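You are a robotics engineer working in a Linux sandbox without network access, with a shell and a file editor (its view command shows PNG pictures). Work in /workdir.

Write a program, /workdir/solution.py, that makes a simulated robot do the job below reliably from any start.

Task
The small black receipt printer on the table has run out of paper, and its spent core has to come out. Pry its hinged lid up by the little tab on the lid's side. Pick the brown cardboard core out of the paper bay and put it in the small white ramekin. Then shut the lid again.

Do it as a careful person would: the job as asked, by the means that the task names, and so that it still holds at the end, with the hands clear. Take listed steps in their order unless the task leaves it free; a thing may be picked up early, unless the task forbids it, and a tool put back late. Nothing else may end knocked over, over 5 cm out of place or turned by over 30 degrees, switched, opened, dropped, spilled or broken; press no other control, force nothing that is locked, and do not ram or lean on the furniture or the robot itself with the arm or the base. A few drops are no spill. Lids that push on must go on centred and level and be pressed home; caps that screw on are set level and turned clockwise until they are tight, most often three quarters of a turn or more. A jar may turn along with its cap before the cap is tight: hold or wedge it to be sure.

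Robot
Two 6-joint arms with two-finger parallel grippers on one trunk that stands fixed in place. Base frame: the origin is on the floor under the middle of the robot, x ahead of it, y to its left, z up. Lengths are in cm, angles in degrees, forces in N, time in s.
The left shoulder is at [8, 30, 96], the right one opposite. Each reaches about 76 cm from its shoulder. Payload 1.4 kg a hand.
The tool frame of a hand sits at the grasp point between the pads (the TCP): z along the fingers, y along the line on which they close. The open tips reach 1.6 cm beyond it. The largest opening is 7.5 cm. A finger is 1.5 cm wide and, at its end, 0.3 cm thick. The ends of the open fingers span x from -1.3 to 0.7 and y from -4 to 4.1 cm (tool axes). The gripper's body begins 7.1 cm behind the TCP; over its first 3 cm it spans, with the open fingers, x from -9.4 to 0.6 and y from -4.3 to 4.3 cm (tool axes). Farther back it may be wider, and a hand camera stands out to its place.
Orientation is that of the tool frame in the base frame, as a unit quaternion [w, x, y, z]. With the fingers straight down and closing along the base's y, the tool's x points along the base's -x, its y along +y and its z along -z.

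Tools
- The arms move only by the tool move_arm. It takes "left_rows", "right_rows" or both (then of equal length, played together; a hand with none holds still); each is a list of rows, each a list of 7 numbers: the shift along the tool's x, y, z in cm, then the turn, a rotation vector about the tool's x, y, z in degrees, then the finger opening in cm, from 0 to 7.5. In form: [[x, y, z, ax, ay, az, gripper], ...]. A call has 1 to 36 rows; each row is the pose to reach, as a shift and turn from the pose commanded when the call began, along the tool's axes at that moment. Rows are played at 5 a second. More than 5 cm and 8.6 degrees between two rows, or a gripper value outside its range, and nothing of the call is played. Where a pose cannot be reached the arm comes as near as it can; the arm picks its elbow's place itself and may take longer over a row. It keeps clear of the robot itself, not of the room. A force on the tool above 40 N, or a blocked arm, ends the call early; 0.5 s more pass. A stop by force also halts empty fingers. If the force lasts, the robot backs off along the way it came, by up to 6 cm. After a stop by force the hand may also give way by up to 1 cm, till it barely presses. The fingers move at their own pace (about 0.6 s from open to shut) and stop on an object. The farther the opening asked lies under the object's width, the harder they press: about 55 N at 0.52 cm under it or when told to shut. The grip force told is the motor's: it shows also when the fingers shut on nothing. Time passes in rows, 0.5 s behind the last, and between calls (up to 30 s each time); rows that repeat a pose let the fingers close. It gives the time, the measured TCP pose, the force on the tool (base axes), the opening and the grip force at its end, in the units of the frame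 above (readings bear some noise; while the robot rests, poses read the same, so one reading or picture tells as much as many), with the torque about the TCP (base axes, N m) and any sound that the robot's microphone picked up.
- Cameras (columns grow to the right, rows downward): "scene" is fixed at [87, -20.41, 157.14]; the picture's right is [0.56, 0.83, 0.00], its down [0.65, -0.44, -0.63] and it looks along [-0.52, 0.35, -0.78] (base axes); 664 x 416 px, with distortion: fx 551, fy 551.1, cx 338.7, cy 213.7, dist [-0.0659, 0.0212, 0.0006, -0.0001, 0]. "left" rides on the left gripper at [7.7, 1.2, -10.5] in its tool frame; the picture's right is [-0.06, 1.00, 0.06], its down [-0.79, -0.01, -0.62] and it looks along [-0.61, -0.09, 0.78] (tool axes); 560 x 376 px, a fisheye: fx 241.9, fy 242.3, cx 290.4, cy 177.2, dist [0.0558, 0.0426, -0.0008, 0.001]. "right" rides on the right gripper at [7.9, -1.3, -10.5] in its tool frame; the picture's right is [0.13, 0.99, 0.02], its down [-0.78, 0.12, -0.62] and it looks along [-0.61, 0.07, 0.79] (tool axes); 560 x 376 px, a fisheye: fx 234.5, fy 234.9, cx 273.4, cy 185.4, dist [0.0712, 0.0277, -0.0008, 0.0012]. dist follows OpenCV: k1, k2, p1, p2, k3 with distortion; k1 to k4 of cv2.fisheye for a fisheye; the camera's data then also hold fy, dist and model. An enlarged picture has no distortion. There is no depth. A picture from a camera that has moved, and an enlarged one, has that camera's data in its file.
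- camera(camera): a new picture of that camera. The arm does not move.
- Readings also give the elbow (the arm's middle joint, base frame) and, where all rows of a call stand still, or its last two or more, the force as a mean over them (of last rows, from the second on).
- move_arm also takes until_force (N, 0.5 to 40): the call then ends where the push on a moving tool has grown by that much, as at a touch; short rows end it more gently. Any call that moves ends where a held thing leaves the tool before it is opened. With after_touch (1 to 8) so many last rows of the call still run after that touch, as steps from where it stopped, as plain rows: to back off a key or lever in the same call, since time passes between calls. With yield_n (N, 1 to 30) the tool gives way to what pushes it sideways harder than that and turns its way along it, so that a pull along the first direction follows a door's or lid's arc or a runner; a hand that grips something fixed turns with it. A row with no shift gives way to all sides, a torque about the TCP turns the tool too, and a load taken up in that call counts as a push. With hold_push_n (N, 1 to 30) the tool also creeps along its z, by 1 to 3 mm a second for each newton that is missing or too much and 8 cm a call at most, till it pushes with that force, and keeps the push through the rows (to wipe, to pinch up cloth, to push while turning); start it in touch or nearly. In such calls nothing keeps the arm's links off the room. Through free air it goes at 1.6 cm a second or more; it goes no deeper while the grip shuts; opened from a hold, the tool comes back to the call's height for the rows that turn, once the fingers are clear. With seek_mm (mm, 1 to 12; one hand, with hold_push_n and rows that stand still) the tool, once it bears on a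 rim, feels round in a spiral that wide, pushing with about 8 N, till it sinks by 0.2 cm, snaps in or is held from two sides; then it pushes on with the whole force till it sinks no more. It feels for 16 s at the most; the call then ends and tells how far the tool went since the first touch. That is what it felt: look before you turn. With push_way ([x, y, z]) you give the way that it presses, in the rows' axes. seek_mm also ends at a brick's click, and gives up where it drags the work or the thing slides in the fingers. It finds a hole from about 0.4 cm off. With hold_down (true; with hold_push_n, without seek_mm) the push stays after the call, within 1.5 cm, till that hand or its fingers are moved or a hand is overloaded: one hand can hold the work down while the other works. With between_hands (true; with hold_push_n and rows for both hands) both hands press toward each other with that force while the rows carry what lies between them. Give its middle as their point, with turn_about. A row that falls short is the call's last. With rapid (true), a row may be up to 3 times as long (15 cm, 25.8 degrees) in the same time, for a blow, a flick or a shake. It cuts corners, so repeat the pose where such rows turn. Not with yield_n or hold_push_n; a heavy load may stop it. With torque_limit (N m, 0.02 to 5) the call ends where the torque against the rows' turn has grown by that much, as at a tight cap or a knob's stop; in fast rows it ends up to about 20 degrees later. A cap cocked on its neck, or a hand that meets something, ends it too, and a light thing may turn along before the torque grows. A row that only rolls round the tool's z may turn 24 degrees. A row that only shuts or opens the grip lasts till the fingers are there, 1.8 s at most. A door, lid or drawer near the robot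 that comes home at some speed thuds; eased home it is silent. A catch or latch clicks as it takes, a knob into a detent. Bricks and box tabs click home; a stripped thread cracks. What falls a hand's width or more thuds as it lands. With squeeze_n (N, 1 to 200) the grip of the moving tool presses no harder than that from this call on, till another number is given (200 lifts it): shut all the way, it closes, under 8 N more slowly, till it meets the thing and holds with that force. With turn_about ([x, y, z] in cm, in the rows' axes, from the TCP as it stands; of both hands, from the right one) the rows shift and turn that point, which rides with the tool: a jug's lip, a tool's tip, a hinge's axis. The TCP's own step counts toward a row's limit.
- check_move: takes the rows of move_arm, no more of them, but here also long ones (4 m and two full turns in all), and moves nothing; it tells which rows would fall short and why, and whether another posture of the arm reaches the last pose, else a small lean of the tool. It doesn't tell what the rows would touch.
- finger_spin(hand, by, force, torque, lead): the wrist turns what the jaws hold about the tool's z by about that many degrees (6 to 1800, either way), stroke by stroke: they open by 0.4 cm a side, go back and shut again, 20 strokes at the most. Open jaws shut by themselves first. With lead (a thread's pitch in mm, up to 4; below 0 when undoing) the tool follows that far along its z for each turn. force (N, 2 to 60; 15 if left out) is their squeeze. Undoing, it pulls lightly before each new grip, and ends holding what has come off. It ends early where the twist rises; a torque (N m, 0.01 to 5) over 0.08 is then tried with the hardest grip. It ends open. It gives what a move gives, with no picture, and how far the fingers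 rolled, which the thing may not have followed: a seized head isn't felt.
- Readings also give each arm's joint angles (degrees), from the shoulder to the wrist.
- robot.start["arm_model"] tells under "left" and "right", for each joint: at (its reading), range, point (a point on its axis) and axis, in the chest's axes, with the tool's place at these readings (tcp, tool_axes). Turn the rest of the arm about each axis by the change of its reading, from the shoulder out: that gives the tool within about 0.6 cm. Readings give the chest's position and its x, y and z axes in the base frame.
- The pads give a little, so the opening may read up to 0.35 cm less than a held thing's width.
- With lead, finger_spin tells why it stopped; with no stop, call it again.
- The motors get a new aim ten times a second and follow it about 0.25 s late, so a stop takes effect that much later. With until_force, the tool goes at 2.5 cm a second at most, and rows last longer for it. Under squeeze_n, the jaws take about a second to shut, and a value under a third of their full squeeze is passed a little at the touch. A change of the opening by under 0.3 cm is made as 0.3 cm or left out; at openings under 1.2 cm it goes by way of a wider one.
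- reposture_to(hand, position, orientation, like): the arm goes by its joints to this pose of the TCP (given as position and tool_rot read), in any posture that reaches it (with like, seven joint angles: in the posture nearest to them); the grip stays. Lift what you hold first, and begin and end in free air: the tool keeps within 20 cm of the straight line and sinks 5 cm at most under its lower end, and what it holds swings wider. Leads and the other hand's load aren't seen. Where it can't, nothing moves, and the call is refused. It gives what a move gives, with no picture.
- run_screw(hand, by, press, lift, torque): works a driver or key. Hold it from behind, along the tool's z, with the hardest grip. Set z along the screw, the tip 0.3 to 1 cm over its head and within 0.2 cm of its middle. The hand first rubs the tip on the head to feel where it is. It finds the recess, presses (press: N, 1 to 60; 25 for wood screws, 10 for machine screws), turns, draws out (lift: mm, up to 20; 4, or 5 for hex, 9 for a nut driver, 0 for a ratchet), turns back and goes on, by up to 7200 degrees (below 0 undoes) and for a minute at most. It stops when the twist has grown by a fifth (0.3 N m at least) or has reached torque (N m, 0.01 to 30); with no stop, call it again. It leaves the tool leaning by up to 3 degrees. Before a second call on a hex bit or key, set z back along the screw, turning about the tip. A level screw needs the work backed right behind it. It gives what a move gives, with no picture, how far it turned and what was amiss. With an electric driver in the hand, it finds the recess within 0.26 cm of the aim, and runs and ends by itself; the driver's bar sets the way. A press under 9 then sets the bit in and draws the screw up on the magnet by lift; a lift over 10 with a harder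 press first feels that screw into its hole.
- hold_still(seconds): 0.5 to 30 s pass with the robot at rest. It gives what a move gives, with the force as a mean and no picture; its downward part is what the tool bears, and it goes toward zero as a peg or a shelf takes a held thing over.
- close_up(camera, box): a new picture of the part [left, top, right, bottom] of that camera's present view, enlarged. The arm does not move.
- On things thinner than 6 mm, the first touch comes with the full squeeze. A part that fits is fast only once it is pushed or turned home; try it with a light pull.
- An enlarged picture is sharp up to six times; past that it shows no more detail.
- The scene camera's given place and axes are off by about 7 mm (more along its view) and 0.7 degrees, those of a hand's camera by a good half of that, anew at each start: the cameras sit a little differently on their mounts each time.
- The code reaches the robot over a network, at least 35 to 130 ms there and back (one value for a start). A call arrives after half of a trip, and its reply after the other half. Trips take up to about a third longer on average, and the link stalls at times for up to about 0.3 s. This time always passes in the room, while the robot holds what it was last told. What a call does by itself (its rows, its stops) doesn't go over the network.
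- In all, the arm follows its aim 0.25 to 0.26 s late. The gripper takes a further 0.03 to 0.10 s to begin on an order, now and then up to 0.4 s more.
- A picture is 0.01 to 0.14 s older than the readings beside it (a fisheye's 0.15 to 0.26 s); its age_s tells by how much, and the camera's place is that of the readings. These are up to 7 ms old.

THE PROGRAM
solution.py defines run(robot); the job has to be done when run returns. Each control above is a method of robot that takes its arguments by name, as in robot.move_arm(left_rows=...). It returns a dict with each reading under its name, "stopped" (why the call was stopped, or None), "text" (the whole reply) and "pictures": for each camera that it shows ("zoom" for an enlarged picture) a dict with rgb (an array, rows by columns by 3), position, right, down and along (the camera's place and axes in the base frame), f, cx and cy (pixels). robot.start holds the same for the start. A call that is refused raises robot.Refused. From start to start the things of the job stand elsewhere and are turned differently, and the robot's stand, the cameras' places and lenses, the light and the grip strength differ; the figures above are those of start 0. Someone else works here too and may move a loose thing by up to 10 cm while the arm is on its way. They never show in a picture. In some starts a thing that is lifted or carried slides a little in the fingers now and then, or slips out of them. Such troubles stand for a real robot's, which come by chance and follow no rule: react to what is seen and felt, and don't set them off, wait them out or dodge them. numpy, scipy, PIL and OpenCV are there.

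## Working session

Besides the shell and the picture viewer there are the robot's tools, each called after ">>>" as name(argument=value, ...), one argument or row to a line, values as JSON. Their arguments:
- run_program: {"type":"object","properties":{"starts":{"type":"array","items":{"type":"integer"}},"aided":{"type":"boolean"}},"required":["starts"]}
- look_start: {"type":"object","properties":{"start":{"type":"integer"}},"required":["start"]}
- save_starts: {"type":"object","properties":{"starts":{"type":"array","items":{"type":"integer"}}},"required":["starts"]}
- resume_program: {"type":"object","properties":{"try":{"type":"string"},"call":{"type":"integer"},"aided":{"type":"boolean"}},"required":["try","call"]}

Start 0 reads:
clock: 0.0
left_position: [39.79, 29.92, 88.53]
left_tool_rot: [0.002, 0.004, 1.0, 0.003]
left_force: [-0.6, -0.4, 0.5]
left_torque: [0.02, 0.03, 0.02]
left_finger_gap: 7.5
left_finger_force: 0.0
left_joint angles: [0.3, 26.7, 0.0, 93.2, 59.8, 90.3, -0.2]
left_elbow: [19.9, 29.89, 119.6]
right_position: [39.66, -29.95, 88.44]
right_tool_rot: [-0.001, -0.005, 1.0, -0.003]
right_force: [-1.0, 0.9, 0.8]
right_torque: [-0.01, 0.03, -0.03]
right_finger_gap: 7.5
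right_finger_force: 0.1
right_joint angles: [0.3, 26.8, 0.0, 93.3, 59.9, 90.4, -0.3]
right_elbow: [19.9, -29.89, 119.6]
chest position: [0.02, -0.02, 95.99]
chest axes: [[1.0, 0.0, 0.0], [0.0, 1.0, 0.0], [0.0, 0.0, 1.0]]
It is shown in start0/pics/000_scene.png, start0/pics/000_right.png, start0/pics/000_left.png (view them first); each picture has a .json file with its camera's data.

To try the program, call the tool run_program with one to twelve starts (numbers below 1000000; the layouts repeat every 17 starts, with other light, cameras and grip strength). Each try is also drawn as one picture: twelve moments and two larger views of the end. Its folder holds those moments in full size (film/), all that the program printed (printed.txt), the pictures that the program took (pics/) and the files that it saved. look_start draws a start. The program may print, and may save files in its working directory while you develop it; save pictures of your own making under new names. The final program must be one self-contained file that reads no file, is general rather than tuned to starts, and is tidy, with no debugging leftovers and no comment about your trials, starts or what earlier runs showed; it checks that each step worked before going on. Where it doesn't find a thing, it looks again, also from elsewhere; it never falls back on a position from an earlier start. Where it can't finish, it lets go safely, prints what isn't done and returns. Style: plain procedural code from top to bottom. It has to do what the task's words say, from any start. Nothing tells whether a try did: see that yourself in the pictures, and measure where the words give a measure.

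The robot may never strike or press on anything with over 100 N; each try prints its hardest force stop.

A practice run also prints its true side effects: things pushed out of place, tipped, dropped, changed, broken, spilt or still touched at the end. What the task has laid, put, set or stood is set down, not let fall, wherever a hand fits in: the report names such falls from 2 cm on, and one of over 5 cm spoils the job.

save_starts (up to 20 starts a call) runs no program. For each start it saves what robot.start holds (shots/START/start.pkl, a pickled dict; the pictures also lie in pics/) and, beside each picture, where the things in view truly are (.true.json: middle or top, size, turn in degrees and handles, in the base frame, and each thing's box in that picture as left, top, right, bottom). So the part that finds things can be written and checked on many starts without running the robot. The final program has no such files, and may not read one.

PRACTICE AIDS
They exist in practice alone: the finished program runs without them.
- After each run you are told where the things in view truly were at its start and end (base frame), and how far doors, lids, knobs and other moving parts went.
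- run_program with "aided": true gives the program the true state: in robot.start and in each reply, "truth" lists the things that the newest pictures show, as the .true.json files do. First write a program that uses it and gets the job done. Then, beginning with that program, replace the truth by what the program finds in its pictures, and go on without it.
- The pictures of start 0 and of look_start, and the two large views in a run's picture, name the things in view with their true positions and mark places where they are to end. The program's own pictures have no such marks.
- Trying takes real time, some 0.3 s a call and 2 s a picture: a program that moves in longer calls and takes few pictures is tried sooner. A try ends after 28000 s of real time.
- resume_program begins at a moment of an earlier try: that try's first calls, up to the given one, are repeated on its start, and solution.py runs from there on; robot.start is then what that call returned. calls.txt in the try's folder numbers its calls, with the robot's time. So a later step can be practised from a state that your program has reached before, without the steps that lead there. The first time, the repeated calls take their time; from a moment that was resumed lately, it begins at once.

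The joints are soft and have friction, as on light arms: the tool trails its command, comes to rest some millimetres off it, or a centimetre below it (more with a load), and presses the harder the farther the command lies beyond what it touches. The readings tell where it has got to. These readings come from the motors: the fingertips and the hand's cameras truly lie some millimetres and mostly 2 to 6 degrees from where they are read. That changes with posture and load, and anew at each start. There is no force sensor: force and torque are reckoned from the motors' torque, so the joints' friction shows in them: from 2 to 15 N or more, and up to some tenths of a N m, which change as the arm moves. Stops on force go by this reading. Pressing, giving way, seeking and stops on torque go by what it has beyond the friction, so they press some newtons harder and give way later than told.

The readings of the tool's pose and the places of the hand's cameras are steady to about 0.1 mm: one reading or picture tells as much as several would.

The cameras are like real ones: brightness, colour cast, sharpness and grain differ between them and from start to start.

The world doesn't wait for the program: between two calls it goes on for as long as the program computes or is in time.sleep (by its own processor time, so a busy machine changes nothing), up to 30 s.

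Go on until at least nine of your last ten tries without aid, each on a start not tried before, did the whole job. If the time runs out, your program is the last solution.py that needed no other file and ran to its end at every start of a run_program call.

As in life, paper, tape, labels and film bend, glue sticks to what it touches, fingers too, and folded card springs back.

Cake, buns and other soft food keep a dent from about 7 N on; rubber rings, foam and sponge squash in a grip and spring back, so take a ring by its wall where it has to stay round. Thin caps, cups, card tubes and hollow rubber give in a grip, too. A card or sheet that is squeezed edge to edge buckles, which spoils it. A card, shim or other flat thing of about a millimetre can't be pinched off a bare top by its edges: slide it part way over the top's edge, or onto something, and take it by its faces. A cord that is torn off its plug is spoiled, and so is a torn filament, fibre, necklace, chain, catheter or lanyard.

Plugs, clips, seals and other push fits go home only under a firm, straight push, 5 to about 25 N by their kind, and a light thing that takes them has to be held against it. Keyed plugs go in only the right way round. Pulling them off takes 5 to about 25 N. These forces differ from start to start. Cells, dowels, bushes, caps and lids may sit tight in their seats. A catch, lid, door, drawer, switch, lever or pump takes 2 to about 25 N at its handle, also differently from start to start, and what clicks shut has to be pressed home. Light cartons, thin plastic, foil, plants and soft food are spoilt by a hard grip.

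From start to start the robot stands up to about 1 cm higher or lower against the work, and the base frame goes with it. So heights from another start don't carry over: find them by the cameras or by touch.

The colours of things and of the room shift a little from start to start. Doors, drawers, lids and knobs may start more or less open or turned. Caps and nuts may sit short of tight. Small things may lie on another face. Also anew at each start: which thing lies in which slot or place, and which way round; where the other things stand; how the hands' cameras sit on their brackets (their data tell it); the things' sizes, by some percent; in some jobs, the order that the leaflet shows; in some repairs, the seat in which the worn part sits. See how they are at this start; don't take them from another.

```bash
cd /workdir && ls -laR . | head -50 && cat start0/pics/*.json
```

```text
.:
total 16
drwxr-xr-x  4 agent agent 4096 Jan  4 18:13 .
drwxr-xr-x 22 root  root  4096 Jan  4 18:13 ..
drwxr-xr-x  2 agent agent 4096 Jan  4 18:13 pics
drwxr-xr-x  3 agent agent 4096 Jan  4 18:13 start0

./pics:
total 8
drwxr-xr-x 2 agent agent 4096 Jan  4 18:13 .
drwxr-xr-x 4 agent agent 4096 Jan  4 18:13 ..

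./start0:
total 12
drwxr-xr-x 3 agent agent 4096 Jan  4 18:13 .
drwxr-xr-x 4 agent agent 4096 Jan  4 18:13 ..
drwxr-xr-x 2 agent agent 4096 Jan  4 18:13 pics

./start0/pics:
total 932
drwxr-xr-x 2 agent agent   4096 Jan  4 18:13 .
drwxr-xr-x 3 agent agent   4096 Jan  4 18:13 ..
-rw-r--r-- 1 agent agent    270 Jan  1  1970 000_left.json
-rw-r--r-- 1 agent agent 264110 Jan  1  1970 000_left.png
-rw-r--r-- 1 agent agent    273 Jan  1  1970 000_right.json
-rw-r--r-- 1 agent agent 281460 Jan  1  1970 000_right.png
-rw-r--r-- 1 agent agent    271 Jan  1  1970 000_scene.json
-rw-r--r-- 1 agent agent 381646 Jan  1  1970 000_scene.png
{"position": [32.12, 31.09, 98.99], "right": [0.0694, 0.996, -0.0574], "down": [0.7831, -0.0189, 0.6216], "along": [0.6181, -0.0881, -0.7812], "f": 241.9, "cx": 290.4, "cy": 177.2, "fy": 242.3, "dist": [0.0558, 0.0426, -0.0008, 0.001], "model": "fisheye", "age_s": 0.25}{"position": [31.76, -31.23, 98.88], "right": [-0.1433, 0.9893, -0.0284], "down": [0.7765, 0.1302, 0.6165], "along": [0.6136, 0.0663, -0.7869], "f": 234.5, "cx": 273.4, "cy": 185.4, "fy": 234.9, "dist": [0.0712, 0.0277, -0.0008, 0.0012], "model": "fisheye", "age_s": 0.178}{"position": [87.0, -20.41, 157.14], "right": [0.5624, 0.8269, 0.0], "down": [0.645, -0.4386, -0.6258], "along": [-0.5175, 0.3519, -0.78], "f": 551.0, "cx": 338.7, "cy": 213.7, "fy": 551.1, "dist": [-0.0659, 0.0212, 0.0006, -0.0001, 0], "model": "radial", "age_s": 0.046}
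```

View /workdir/start0/pics/000_scene.png

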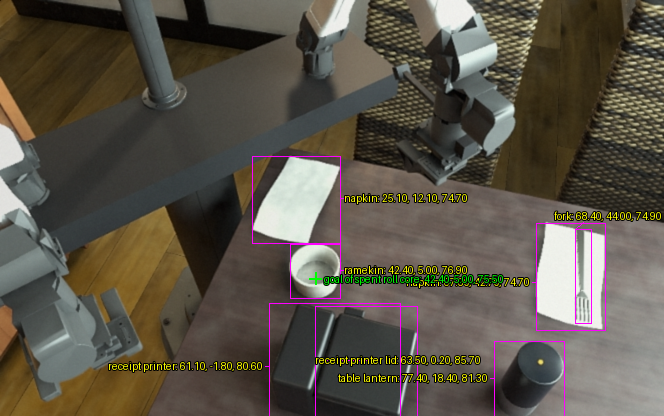

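View /workdir/start0/pics/000_right.png

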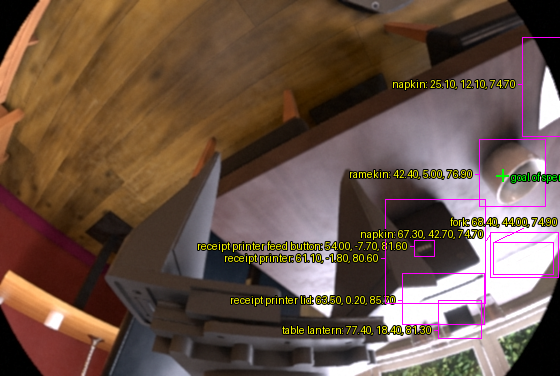

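View /workdir/start0/pics/000_left.png

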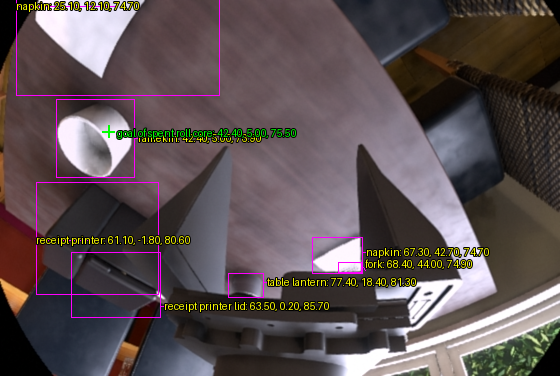

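>>> save_starts(
  starts=[0,1,2,3,4,5,6,7,8,9,10,11,12,13,14,15,16],
)

```text
shots/0: start.pkl, pics/000_scene.true.json, pics/000_right.true.json, pics/000_left.true.json
shots/1: start.pkl, pics/000_scene.true.json, pics/000_right.true.json, pics/000_left.true.json
shots/2: start.pkl, pics/000_scene.true.json, pics/000_right.true.json, pics/000_left.true.json
shots/3: start.pkl, pics/000_scene.true.json, pics/000_right.true.json, pics/000_left.true.json
shots/4: start.pkl, pics/000_scene.true.json, pics/000_right.true.json, pics/000_left.true.json
shots/5: start.pkl, pics/000_scene.true.json, pics/000_right.true.json, pics/000_left.true.json
shots/6: start.pkl, pics/000_scene.true.json, pics/000_right.true.json, pics/000_left.true.json
shots/7: start.pkl, pics/000_scene.true.json, pics/000_right.true.json, pics/000_left.true.json
shots/8: start.pkl, pics/000_scene.true.json, pics/000_right.true.json, pics/000_left.true.json
shots/9: start.pkl, pics/000_scene.true.json, pics/000_right.true.json, pics/000_left.true.json
shots/10: start.pkl, pics/000_scene.true.json, pics/000_right.true.json, pics/000_left.true.json
shots/11: start.pkl, pics/000_scene.true.json, pics/000_right.true.json, pics/000_left.true.json
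shots/12: start.pkl, pics/000_scene.true.json, pics/000_right.true.json, pics/000_left.true.json
shots/13: start.pkl, pics/000_scene.true.json, pics/000_right.true.json, pics/000_left.true.json
shots/14: start.pkl, pics/000_scene.true.json, pics/000_right.true.json, pics/000_left.true.json
shots/15: start.pkl, pics/000_scene.true.json, pics/000_right.true.json, pics/000_left.true.json
shots/16: start.pkl, pics/000_scene.true.json, pics/000_right.true.json, pics/000_left.true.json
```

```bash
cd /workdir && ls shots/0/pics && cat shots/0/pics/000_scene.true.json; echo; cat shots/0/pics/000_right.true.json; echo; python3 -c "
import pickle
s=pickle.load(open('shots/0/start.pkl','rb'))
for k,v in s.items():
    if k=='pictures':
        for c,p in v.items(): print(c,{a:(b if a!='rgb' else b.shape) for a,b in p.items()})
    else: print(k,repr(v))
"; nproc; free -g; python3 -c "import cv2,scipy,numpy;print(cv2.__version__,scipy.__version__,numpy.__version__)"; pip list 2>/dev/null
```

```text
000_left.json
000_left.png
000_left.true.json
000_right.json
000_right.png
000_right.true.json
000_scene.json
000_scene.png
000_scene.true.json
{"time_s": 0.0, "things": [{"name": "receipt printer lid", "centre": [63.5, 0.2, 85.7], "handles": [[56.3, 3.1, 86.0]], "moves": "turns", "axis": [-0.64, 0.77, 0.0], "pivot": [68.1, 4.0, 84.9], "now": -0.0, "shut_open": [0.0, 95.0], "box": [315, 306, 417, 418]}, {"name": "ramekin", "centre": [42.4, 5.0, 76.9], "size": [8.5, 8.5, 4.5], "yaw": 175.0, "tilt": 0, "foot_top_z": [74.6, 79.2], "box": [290, 244, 340, 298]}, {"name": "napkin", "centre": [25.1, 12.1, 74.7], "corners": [[35.5, 7.9, 74.7], [23.4, 23.4, 74.7], [14.9, 16.6, 74.7], [27.1, 1.1, 74.7]], "top_z": 74.8, "own_corners": [[23.4, 23.4, 74.7], [14.9, 16.6, 74.7], [27.1, 1.1, 74.7], [35.5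, 7.9, 74.7]], "lies_open": 1.0, "box": [252, 156, 340, 243]}, {"name": "receipt printer feed button", "centre": [54.0, -7.7, 81.6], "handles": [[53.8, -7.8, 81.6]], "moves": "slides", "axis": [0.77, 0.64, 0.0], "now": -0.0, "shut_open": [0.0, 0.2]}, {"name": "receipt printer", "centre": [61.1, -1.8, 80.6], "size": [12.5, 18.0, 11.8], "yaw": -50.0, "tilt": 0, "foot_top_z": [74.6, 86.5], "box": [269, 303, 400, 432]}, {"name": "napkin", "centre": [67.3, 42.7, 74.7], "corners": [[77.7, 38.5, 74.7], [65.5, 54.0, 74.7], [57.1, 47.2, 74.7], [69.3, 31.7, 74.7]], "top_z": 74.7, "own_corners": [[65.5, 54.0, 74.7], [57.1, 47.2, 74.7], [69.3, 31.7, 74.7], [77.7, 38.5, 74.7]], "lies_open": 1.0, "box": [536, 223, 605, 330]}, {"name": "fork", "centre": [68.4, 44.0, 74.9], "size": [2.4, 19.5, 0.4], "yaw": -138.0, "tilt": 0, "foot_top_z": [74.7, 75.1], "box": [575, 229, 591, 323]}, {"name": "table lantern", "centre": [77.4, 18.4, 81.3], "size": [6.2, 6.2, 13.4], "yaw": -140.0, "tilt": 0, "foot_top_z": [74.6, 88.0], "box": [494, 341, 564, 418]}]}
{"time_s": 0.0, "things": [{"name": "receipt printer lid", "centre": [63.5, 0.2, 85.7], "handles": [[56.3, 3.1, 86.0]], "moves": "turns", "axis": [-0.64, 0.77, 0.0], "pivot": [68.1, 4.0, 84.9], "now": -0.0, "shut_open": [0.0, 95.0], "box": [402, 273, 484, 324]}, {"name": "ramekin", "centre": [42.4, 5.0, 76.9], "size": [8.5, 8.5, 4.5], "yaw": 175.0, "tilt": 0, "foot_top_z": [74.6, 79.2], "box": [479, 139, 545, 206]}, {"name": "napkin", "centre": [25.1, 12.1, 74.7], "corners": [[35.5, 7.9, 74.7], [23.4, 23.4, 74.7], [14.9, 16.6, 74.7], [27.1, 1.1, 74.7]], "top_z": 74.8, "own_corners": [[23.4, 23.4, 74.7], [14.9, 16.6, 74.7], [27.1, 1.1, 74.7], [35.5, 7.9, 74.7]], "lies_open": 1.0, "box": [522, 37, 574, 136]}, {"name": "receipt printer feed button",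 "centre": [54.0, -7.7, 81.6], "handles": [[53.8, -7.8, 81.6]], "moves": "slides", "axis": [0.77, 0.64, 0.0], "now": -0.0, "shut_open": [0.0, 0.2], "box": [414, 240, 434, 256]}, {"name": "receipt printer", "centre": [61.1, -1.8, 80.6], "size": [12.5, 18.0, 11.8], "yaw": -50.0, "tilt": 0, "foot_top_z": [74.6, 86.5], "box": [385, 199, 485, 303]}, {"name": "napkin", "centre": [67.3, 42.7, 74.7], "corners": [[77.7, 38.5, 74.7], [65.5, 54.0, 74.7], [57.1, 47.2, 74.7], [69.3, 31.7, 74.7]], "top_z": 74.7, "own_corners": [[65.5, 54.0, 74.7], [57.1, 47.2, 74.7], [69.3, 31.7, 74.7], [77.7, 38.5, 74.7]], "lies_open": 1.0, "box": [490, 232, 558, 277]}, {"name": "fork", "centre": [68.4, 44.0, 74.9], "size": [2.4, 19.5, 0.4], "yaw": -138.0, "tilt": 0, "foot_top_z": [74.7, 75.1], "box": [493, 242, 553, 274]}, {"name": "table lantern", "centre": [77.4, 18.4, 81.3], "size": [6.2, 6.2, 13.4], "yaw": -140.0, "tilt": 0, "foot_top_z": [74.6, 88.0], "box": [438, 300, 481, 338]}]}
stopped None
text 'clock: 0.0\nleft_position: [39.79, 29.92, 88.53]\nleft_tool_rot: [0.002, 0.004, 1.0, 0.003]\nleft_force: [-0.6, -0.4, 0.5]\nleft_torque: [0.02, 0.03, 0.02]\nleft_finger_gap: 7.5\nleft_finger_force: 0.0\nleft_joint angles: [0.3, 26.7, 0.0, 93.2, 59.8, 90.3, -0.2]\nleft_elbow: [19.9, 29.89, 119.6]\nright_position: [39.66, -29.95, 88.44]\nright_tool_rot: [-0.001, -0.005, 1.0, -0.003]\nright_force: [-1.0, 0.9, 0.8]\nright_torque: [-0.01, 0.03, -0.03]\nright_finger_gap: 7.5\nright_finger_force: 0.1\nright_joint angles: [0.3, 26.8, 0.0, 93.3, 59.9, 90.4, -0.3]\nright_elbow: [19.9, -29.89, 119.6]\nchest position: [0.02, -0.02, 95.99]\nchest axes: [[1.0, 0.0, 0.0], [0.0, 1.0, 0.0], [0.0, 0.0, 1.0]]'
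clock 0.0
left_position [39.79, 29.92, 88.53]
left_tool_rot [0.002, 0.004, 1.0, 0.003]
left_force [-0.6, -0.4, 0.5]
left_torque [0.02, 0.03, 0.02]
left_finger_gap 7.5
left_finger_force 0.0
left_joint angles [0.3, 26.7, 0.0, 93.2, 59.8, 90.3, -0.2]
left_elbow [19.9, 29.89, 119.6]
right_position [39.66, -29.95, 88.44]
right_tool_rot [-0.001, -0.005, 1.0, -0.003]
right_force [-1.0, 0.9, 0.8]
right_torque [-0.01, 0.03, -0.03]
right_finger_gap 7.5
right_finger_force 0.1
right_joint angles [0.3, 26.8, 0.0, 93.3, 59.9, 90.4, -0.3]
right_elbow [19.9, -29.89, 119.6]
chest position [0.02, -0.02, 95.99]
chest axes [[1.0, 0.0, 0.0], [0.0, 1.0, 0.0], [0.0, 0.0, 1.0]]
scene {'position': array([ 87.  , -20.41, 157.14]), 'right': array([0.5624, 0.8269, 0.    ]), 'down': array([ 0.645 , -0.4386, -0.6258]), 'along': array([-0.5175,  0.3519, -0.78  ]), 'f': 551.0, 'cx': 338.7, 'cy': 213.7, 'fy': 551.1, 'dist': array([-0.0659,  0.0212,  0.0006, -0.0001,  0.    ]), 'model': 'radial', 'age_s': 0.046, 'rgb': (416, 664, 3)}
right {'position': array([ 31.76, -31.23,  98.88]), 'right': array([-0.1433,  0.9893, -0.0284]), 'down': array([0.7765, 0.1302, 0.6165]), 'along': array([ 0.6136,  0.0663, -0.7869]), 'f': 234.5, 'cx': 273.4, 'cy': 185.4, 'fy': 234.9, 'dist': array([ 0.0712,  0.0277, -0.0008,  0.0012]), 'model': 'fisheye', 'age_s': 0.178, 'rgb': (376, 560, 3)}
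left {'position': array([32.12, 31.09, 98.99]), 'right': array([ 0.0694,  0.996 , -0.0574]), 'down': array([ 0.7831, -0.0189,  0.6216]), 'along': array([ 0.6181, -0.0881, -0.7812]), 'f': 241.9, 'cx': 290.4, 'cy': 177.2, 'fy': 242.3, 'dist': array([ 0.0558,  0.0426, -0.0008,  0.001 ]), 'model': 'fisheye', 'age_s': 0.25, 'rgb': (376, 560, 3)}
arm_model {'left': {'at': [0.32, 26.67, 0.0, 93.21, 59.82, 90.34, -0.21], 'range': [[-148.0, 173.0], [-88.0, 118.0], [0.0, 0.0], [2.0, 175.0], [-88.0, 88.0], [2.0, 178.0], [-118.0, 118.0]], 'point': [[6.0, 30.0, -4.09], [8.0, 29.99, 0.0], [8.0, 29.99, 0.0], [19.85, 29.92, 23.59], [44.08, 29.79, 16.59], [48.07, 29.77, 9.21], [44.14, 29.81, 5.66]], 'axis': [[0.0, 0.0, -1.0], [0.0055, 1.0, 0.0], [0.0, 0.0, 0.0], [0.0055, 1.0, 0.0], [0.0055, 1.0, 0.0], [1.0, -0.0055, 0.0052], [-0.0052, -0.006, 1.0]], 'slides': [False, False, False, False, False, False, False], 'tcp': [39.81, 29.93, -7.47], 'tool_axes': [[-0.9999, 0.0091, -0.0051], [0.0091, 0.9999, 0.006], [0.0052, 0.006, -1.0]]}, 'right': {'at': [0.3, 26.8, 0.0, 93.34, 59.94, 90.4, -0.26], 'range': [[-148.0, 173.0], [-88.0, 118.0], [0.0, 0.0], [2.0, 175.0], [-88.0, 88.0], [2.0, 178.0], [-118.0, 118.0]], 'point': [[6.0, -30.0, -4.09], [8.0, -29.99, 0.0], [8.0, -29.99, 0.0], [19.9, -29.93, 23.56], [44.1, -29.8, 16.45], [48.04, -29.78, 9.05], [44.09, -29.83, 5.52]], 'axis': [[0.0, 0.0, 1.0], [-0.0052, 1.0, 0.0], [0.0, 0.0, 0.0], [-0.0052, 1.0, 0.0], [-0.0052, 1.0, 0.0], [-1.0, -0.0052, 0.0015], [-0.0014, -0.007, -1.0]], 'slides': [False, False, False, False, False, False, False], 'tcp': [39.67, -29.96, -7.57], 'tool_axes': [[-1.0, -0.0097, 0.0015], [-0.0098, 0.9999, -0.007], [-0.0014, -0.007, -1.0]]}}
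2
               total        used        free      shared  buff/cache   available
Mem:               3           0           3           0           0           3
Swap:              0           0           0
4.12.0 1.16.1 2.3.5
```

```bash
cd /workdir && mkdir -p v && python3 -c "
import pickle,numpy as np
from PIL import Image
ims=[pickle.load(open(f'shots/{i}/start.pkl','rb'))['pictures']['scene']['rgb'] for i in range(17)]
print([i.shape for i in ims])
for k in range(2):
    W=Image.new('RGB',(664*3,416*3))
    for j,im in enumerate(ims[k*9:k*9+9]):
        W.paste(Image.fromarray(im),(664*(j%3),416*(j//3)))
    W.save(f'v/sc{k}.png')
"
```

```text
[(416, 664, 3), (416, 664, 3), (416, 664, 3), (416, 664, 3), (416, 664, 3), (416, 664, 3), (416, 664, 3), (416, 664, 3), (416, 664, 3), (416, 664, 3), (416, 664, 3), (416, 664, 3), (416, 664, 3), (416, 664, 3), (416, 664, 3), (416, 664, 3), (416, 664, 3)]
```

View /workdir/v/sc0.png

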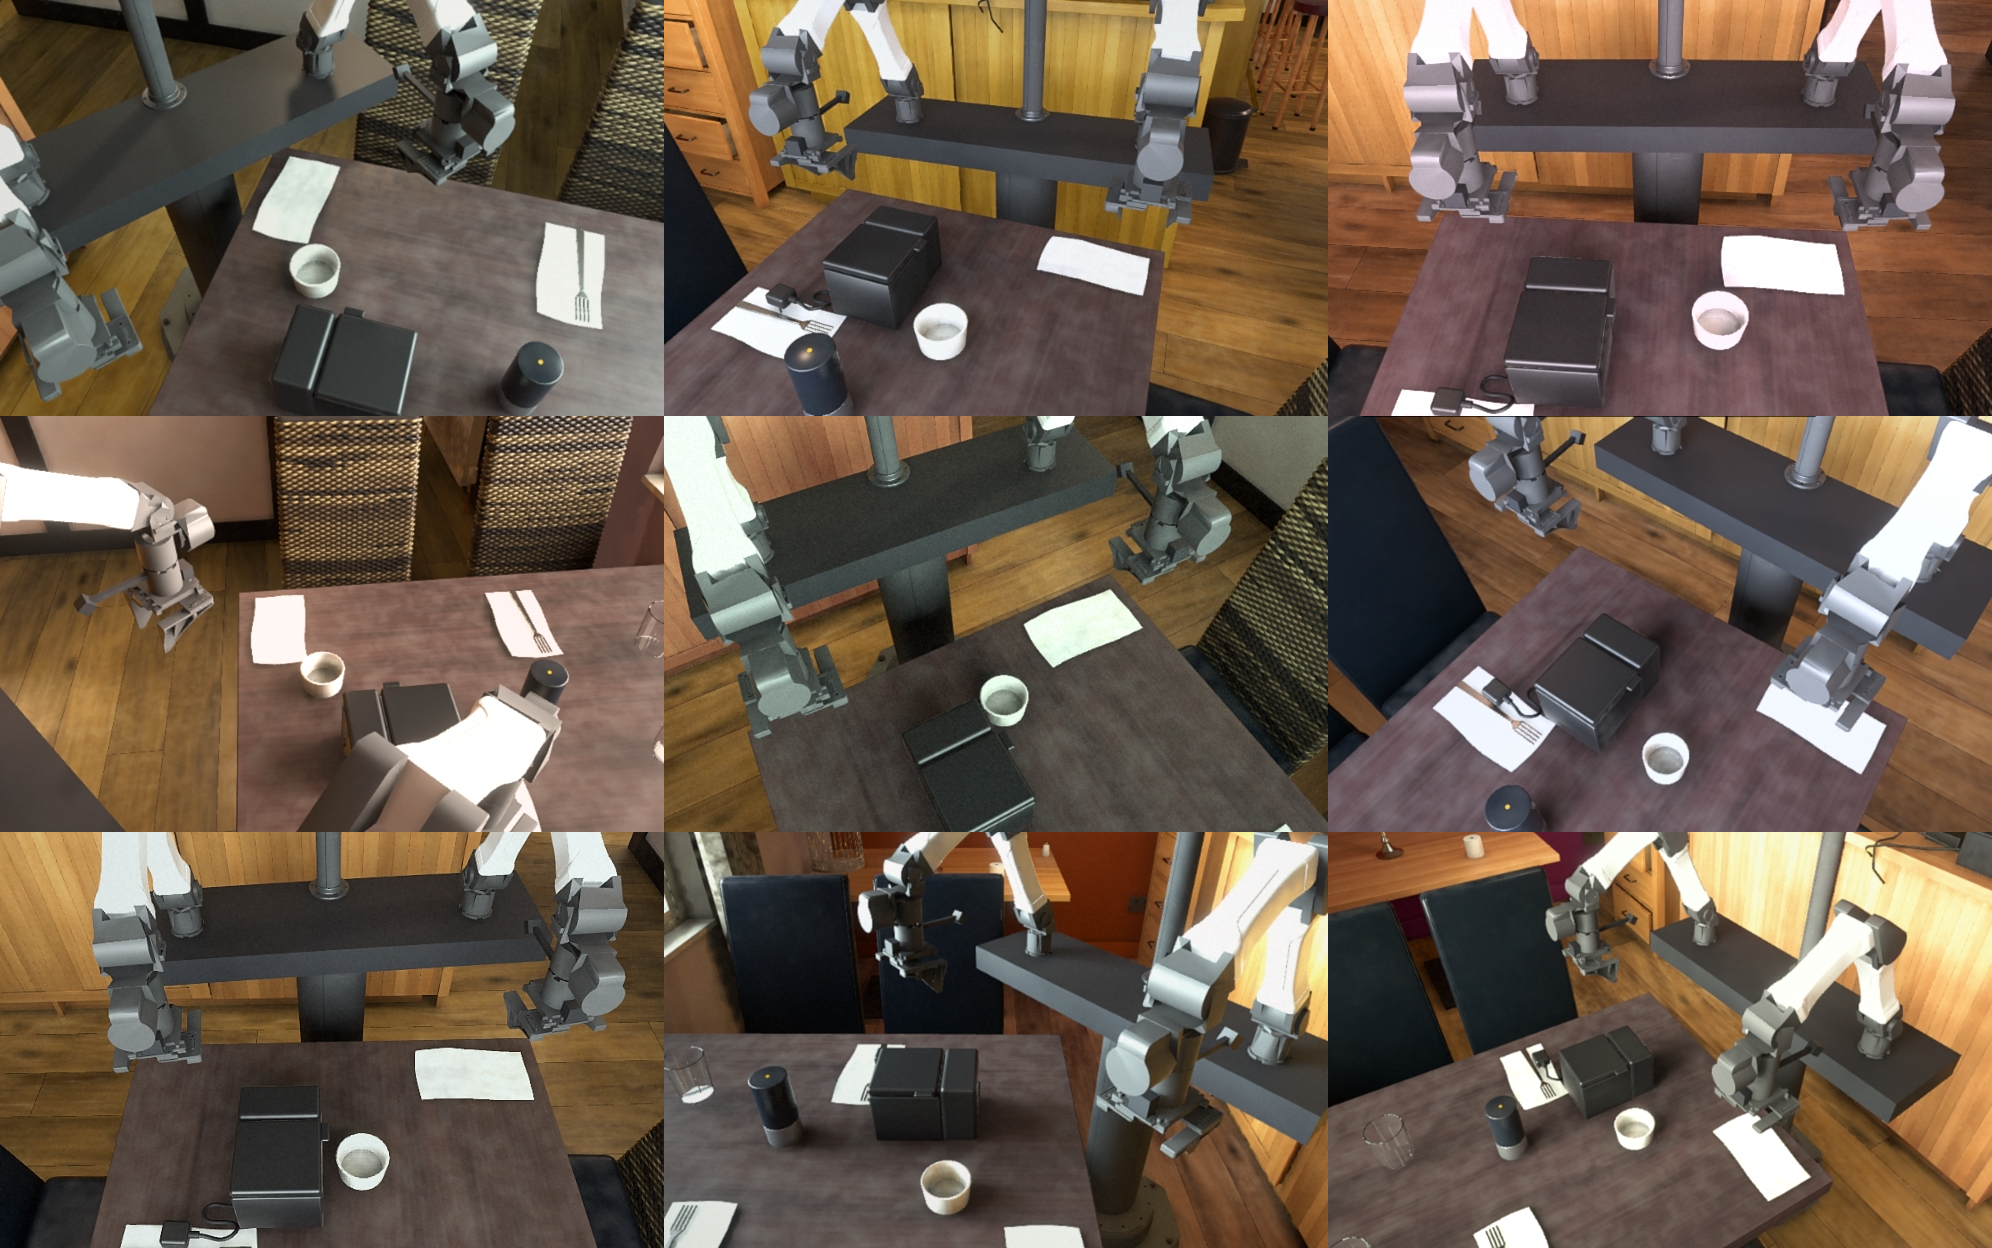

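View /workdir/v/sc1.png

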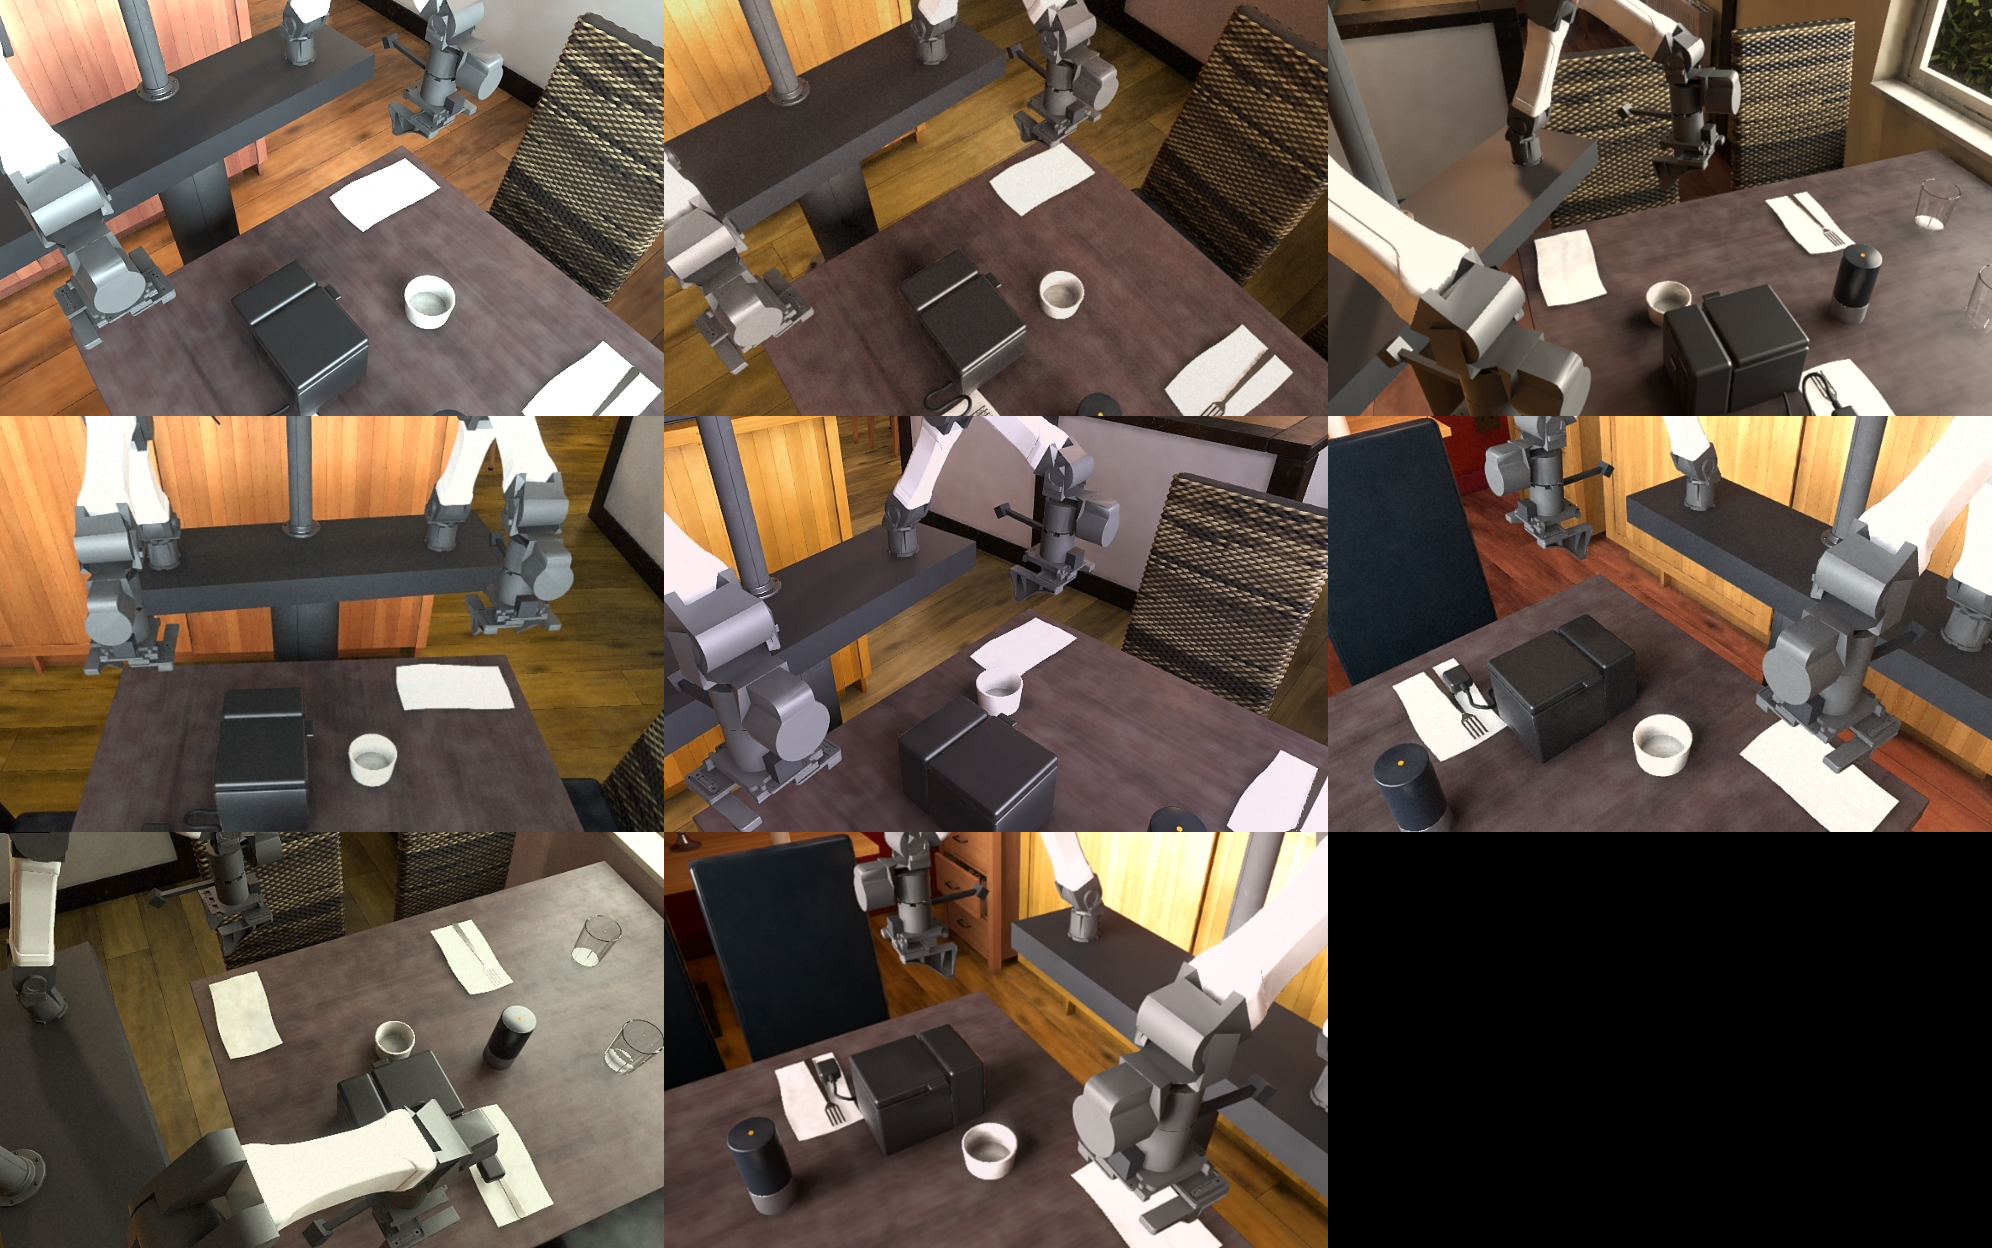

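```bash
cd /workdir && cat > tr.py <<'E'
import json,pickle,numpy as np
def truth(i):
    d={}
    for c in ('scene','left','right'):
        for t in json.load(open(f'shots/{i}/pics/000_{c}.true.json'))['things']:
            d.setdefault(t['name'],t)
    return d
def start(i): return pickle.load(open(f'shots/{i}/start.pkl','rb'))
E
python3 -c "
from tr import *
np.set_printoptions(precision=1,suppress=True)
for i in range(17):
    d=truth(i);s=start(i)
    p=d['receipt printer'];l=d['receipt printer lid'];r=d['ramekin']
    a=np.radians(p['yaw']);R=np.array([[np.cos(a),-np.sin(a),0],[np.sin(a),np.cos(a),0],[0,0,1]])
    o=np.array(p['centre'][:2]+[p['foot_top_z'][0]])
    loc=lambda q:R.T@(np.array(q)-o)
    b=d.get('receipt printer feed button')
    print(i,p['centre'],p['size'],p['yaw'],p['foot_top_z'],'h',loc(l['handles'][0]),'piv',loc(l['pivot']),'lc',loc(l['centre']),l['now'],l['shut_open'],'btn',loc(b['centre']) if b else None)
    print('     ram',r['centre'],r['size'],loc(r['centre']),'cam',s['pictures']['scene']['position'], [k for k in d if 'printer' not in k and k!='ramekin'], s['left_position'],s['right_position'])
"
```

```text
0 [61.1, -1.8, 80.6] [12.5, 18.0, 11.8] -50.0 [74.6, 86.5] h [-6.8 -0.5 11.4] piv [ 0.1  9.1 10.3] lc [ 0.   3.1 11.1] -0.0 [0.0, 95.0] btn [-0.  -9.2  7. ]
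     ram [42.4, 5.0, 76.9] [8.5, 8.5, 4.5] [-17.2 -10.    2.3] cam [ 87.  -20.4 157.1] ['napkin', 'fork', 'table lantern'] [39.79, 29.92, 88.53] [39.66, -29.95, 88.44]
1 [54.1, -12.0, 80.2] [12.5, 18.0, 11.8] -93.0 [74.3, 86.1] h [-6.9 -0.5 11.3] piv [ 0.   9.2 10.2] lc [-0.1  3.2 11. ] -0.0 [0.0, 95.0] btn [-0.  -9.2  7. ]
     ram [63.1, 1.8, 76.5] [8.4, 8.4, 4.4] [-14.3   8.3   2.2] cam [110.9  26.5 135.7] ['spent roll core', 'napkin', 'fork'] [39.3, 30.12, 88.84] [39.76, -30.02, 88.45]
2 [58.0, -15.7, 81.1] [12.5, 18.0, 11.8] -93.0 [75.1, 87.0] h [-6.9 -0.6 11.3] piv [-0.1  9.2 10.3] lc [-0.1  3.2 11.1] -0.0 [0.0, 95.0] btn [-0.  -9.2  7. ]
     ram [53.6, 7.2, 77.1] [8.6, 8.6, 4.0] [-22.6  -5.6   2. ] cam [103.8  -3.2 152.3] ['spent roll core', 'napkin', 'fork'] [39.88, 29.7, 88.45] [39.73, -30.27, 88.44]
3 [56.6, -11.9, 80.0] [12.5, 18.0, 11.8] -132.0 [74.1, 85.9] h [-6.8 -0.5 11.3] piv [ 0.1  9.2 10.2] lc [-0.   3.2 11. ] -0.0 [0.0, 95.0] btn [ 0.  -9.3  7. ]
     ram [60.3, 8.8, 76.3] [8.4, 8.4, 4.4] [-17.9 -11.1   2.2] cam [  9.8 -38.2 157. ] ['fork', 'napkin', 'table lantern'] [39.73, 29.94, 88.6] [39.85, -29.99, 88.45]
4 [60.3, -12.5, 80.0] [12.5, 18.0, 11.8] -88.0 [74.1, 85.9] h [-6.8 -0.5 11.3] piv [ 0.   9.2 10.2] lc [-0.1  3.2 11. ] -0.0 [0.0, 95.0] btn [-0.  -9.2  6.9]
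     ram [49.2, -0.7, 76.1] [8.1, 8.1, 4.1] [-12.2 -10.7   2. ] cam [ 89.3 -22.4 157.5] ['napkin', 'fork'] [39.81, 30.09, 88.43] [39.61, -30.06, 88.4]
5 [59.5, -1.3, 80.7] [12.5, 18.0, 11.8] -86.0 [74.8, 86.7] h [-6.9 -0.5 11.3] piv [-0.1  9.2 10.2] lc [-0.1  3.2 11. ] -0.0 [0.0, 95.0] btn [ 0.1 -9.2  7. ]
     ram [62.3, 15.2, 77.0] [7.5, 7.5, 4.5] [-16.3   3.9   2.2] cam [ 88.4  35.  158.8] ['spent roll core', 'napkin', 'fork'] [39.76, 29.98, 88.48] [39.83, -29.97, 88.4]
6 [57.2, -12.9, 81.1] [12.5, 18.0, 11.8] -94.0 [75.1, 87.0] h [-6.8 -0.5 11.4] piv [ 0.1  9.2 10.3] lc [-0.   3.2 11.1] -0.0 [0.0, 95.0] btn [ 0.  -9.2  7. ]
     ram [57.5, -0.4, 77.2] [8.3, 8.3, 4.1] [-12.5  -0.6   2.1] cam [100.5  -9.2 158. ] ['spent roll core', 'napkin', 'fork'] [39.67, 30.27, 88.5] [39.71, -29.98, 88.42]
7 [56.4, -6.5, 80.3] [12.5, 18.0, 11.8] -130.0 [74.4, 86.2] h [-6.8 -0.5 11.3] piv [ 0.1  9.2 10.2] lc [-0.   3.1 11. ] -0.0 [0.0, 95.0] btn [ 0.  -9.2  6.9]
     ram [64.4, 10.1, 76.3] [7.6, 7.6, 3.9] [-17.9  -4.5   1.9] cam [ 89.7  51.9 135.9] ['fork', 'napkin', 'table lantern', 'leather chair'] [39.7, 30.33, 88.52] [39.6, -30.11, 88.42]
8 [56.1, -4.8, 81.2] [12.5, 18.0, 11.8] -96.0 [75.2, 87.1] h [-6.8 -0.5 11.4] piv [-0.1  9.2 10.3] lc [-0.1  3.2 11.1] -0.0 [0.0, 95.0] btn [ 0.1 -9.2  7. ]
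     ram [59.1, 10.6, 77.2] [8.6, 8.6, 4.0] [-15.6   1.4   2. ] cam [ 97.5  73.5 168.2] ['spent roll core', 'napkin', 'fork'] [39.73, 30.04, 88.43] [39.69, -30.11, 88.4]
9 [57.7, -11.8, 79.9] [12.5, 18.0, 11.8] -94.0 [74.0, 85.9] h [-6.8 -0.6 11.3] piv [-0.   9.2 10.2] lc [-0.1  3.2 11. ] -0.0 [0.0, 95.0] btn [ 0.  -9.2  7. ]
     ram [65.1, 9.5, 76.1] [8.3, 8.3, 4.2] [-21.8   5.9   2.1] cam [ 92.1 -34.1 154.9] ['spent roll core', 'napkin', 'fork'] [39.92, 29.74, 88.55] [39.65, -30.27, 88.43]
10 [57.4, -5.3, 80.6] [12.5, 18.0, 11.8] -95.0 [74.7, 86.5] h [-6.8 -0.5 11.3] piv [ 0.   9.1 10.2] lc [-0.1  3.1 11. ] -0.0 [0.0, 95.0] btn [ 0.  -9.2  6.9]
     ram [64.1, 11.7, 76.8] [7.7, 7.7, 4.2] [-17.5   5.2   2.1] cam [ 87.3 -27.7 161.8] ['spent roll core', 'napkin', 'fork'] [39.66, 29.74, 88.48] [39.36, -29.96, 88.39]
11 [61.8, -0.8, 81.4] [12.5, 18.0, 11.8] -49.0 [75.5, 87.4] h [-6.8 -0.6 11.3] piv [-0.1  9.2 10.2] lc [-0.1  3.1 11. ] -0.0 [0.0, 95.0] btn [ 0.2 -9.3  7. ]
     ram [48.2, 8.0, 77.5] [7.9, 7.9, 4.0] [-15.6  -4.5   2. ] cam [ 70.8 -52.9 146.4] ['napkin', 'fork', 'table lantern'] [40.06, 29.87, 89.92] [39.83, -30.14, 88.43]
12 [56.8, -11.7, 81.9] [12.5, 18.0, 11.8] -95.0 [76.0, 87.8] h [-6.8 -0.6 11.3] piv [-0.1  9.1 10.2] lc [-0.1  3.1 11. ] -0.0 [0.0, 95.0] btn [ 0.  -9.2  7. ]
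     ram [56.7, 4.9, 78.0] [7.5, 7.5, 4.2] [-16.5  -1.5   2. ] cam [109.5  -9.3 148.2] ['spent roll core', 'napkin', 'fork'] [39.32, 29.76, 88.99] [39.68, -29.99, 88.41]
13 [55.8, -8.3, 81.7] [12.5, 18.0, 11.8] -96.0 [75.7, 87.6] h [-6.8 -0.5 11.4] piv [ 0.   9.3 10.3] lc [-0.   3.2 11.1] -0.0 [0.0, 95.0] btn [ 0.1 -9.2  7. ]
     ram [45.9, 11.1, 78.0] [8.0, 8.0, 4.6] [-18.3 -11.9   2.3] cam [ 86.2 -48.5 140. ] ['spent roll core', 'napkin', 'fork'] [39.84, 29.68, 88.49] [39.66, -30.0, 88.42]
14 [57.0, -5.8, 81.1] [12.5, 18.0, 11.8] -89.0 [75.2, 87.1] h [-6.8 -0.6 11.3] piv [-0.   9.2 10.3] lc [-0.   3.1 11. ] -0.0 [0.0, 95.0] btn [ 0.  -9.3  7. ]
     ram [51.4, 10.2, 77.3] [8.4, 8.4, 4.2] [-16.1  -5.3   2.1] cam [ 85.8  50.6 141.1] ['spent roll core', 'napkin', 'fork'] [39.67, 29.81, 88.5] [39.62, -29.78, 88.41]
15 [54.4, -14.8, 80.4] [12.5, 18.0, 11.8] -96.0 [74.5, 86.4] h [-6.8 -0.5 11.3] piv [-0.1  9.2 10.3] lc [-0.   3.2 11. ] -0.0 [0.0, 95.0] btn [ 0.1 -9.2  7. ]
     ram [62.5, -1.0, 76.6] [7.8, 7.8, 4.2] [-14.6   6.6   2.1] cam [ 28.4 -42.5 160.8] ['spent roll core', 'napkin', 'fork', 'table lantern'] [39.76, 29.96, 88.53] [39.85, -30.32, 88.46]
16 [54.4, -9.2, 80.0] [12.5, 18.0, 11.8] -89.0 [74.0, 85.9] h [-6.8 -0.5 11.4] piv [ 0.1  9.2 10.3] lc [-0.   3.1 11.1] -0.0 [0.0, 95.0] btn [-0.1 -9.3  7. ]
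     ram [49.6, 5.6, 76.0] [8.3, 8.3, 3.9] [-14.9  -4.5   2. ] cam [ 75.9  54.8 140.2] ['napkin', 'fork'] [39.65, 30.31, 88.55] [39.68, -30.25, 88.43]
```

```bash
cd /workdir && cat > solution.py <<'E'
import numpy as np, pickle
def run(robot):
    s=robot.start
    print(s.keys())
    print(s['truth'])
    T=s['truth']
    out=[]
    pic=s['pictures']['scene']
    def proj(p):
        d=np.array(p)-pic['position']
        z=d@pic['along']
        return pic['cx']+pic['f']*(d@pic['right'])/z, pic['cy']+pic['f']*(d@pic['down'])/z
    things=T['things'] if isinstance(T,dict) and 'things' in T else T
    for t in things:
        if t['name']=='receipt printer':
            u,v=proj(t['centre'])
            r=robot.close_up(camera='scene',box=[max(0,u-90),max(0,v-80),min(664,u+90),min(416,v+80)])
            print(r['text']); print({k:(v if k!='rgb' else v.shape) for k,v in r['pictures']['zoom'].items()})
            out.append(r)
    for h in ('left','right'):
        u,v=proj(np.array(s[h+'_position'])+[0,0,6])
        r=robot.close_up(camera='scene',box=[max(0,u-90),max(0,v-80),min(664,u+90),min(416,v+80)])
    r=robot.close_up(camera='left',box=[180,60,400,260])
    print(r['text']); print({k:(v if k!='rgb' else v.shape) for k,v in r['pictures']['zoom'].items()})
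    r=robot.move_arm(left_rows=[[0,0,-3,0,0,0,0]]*4)
    print(r['text'],r.keys(),r['pictures'].keys())
    r=robot.close_up(camera='left',box=[180,60,400,260])
    r=robot.check_move(left_rows=[[-60,0,-3,0,0,0,0]]*1)
    print(r)
E
```

```text
(no output)
```

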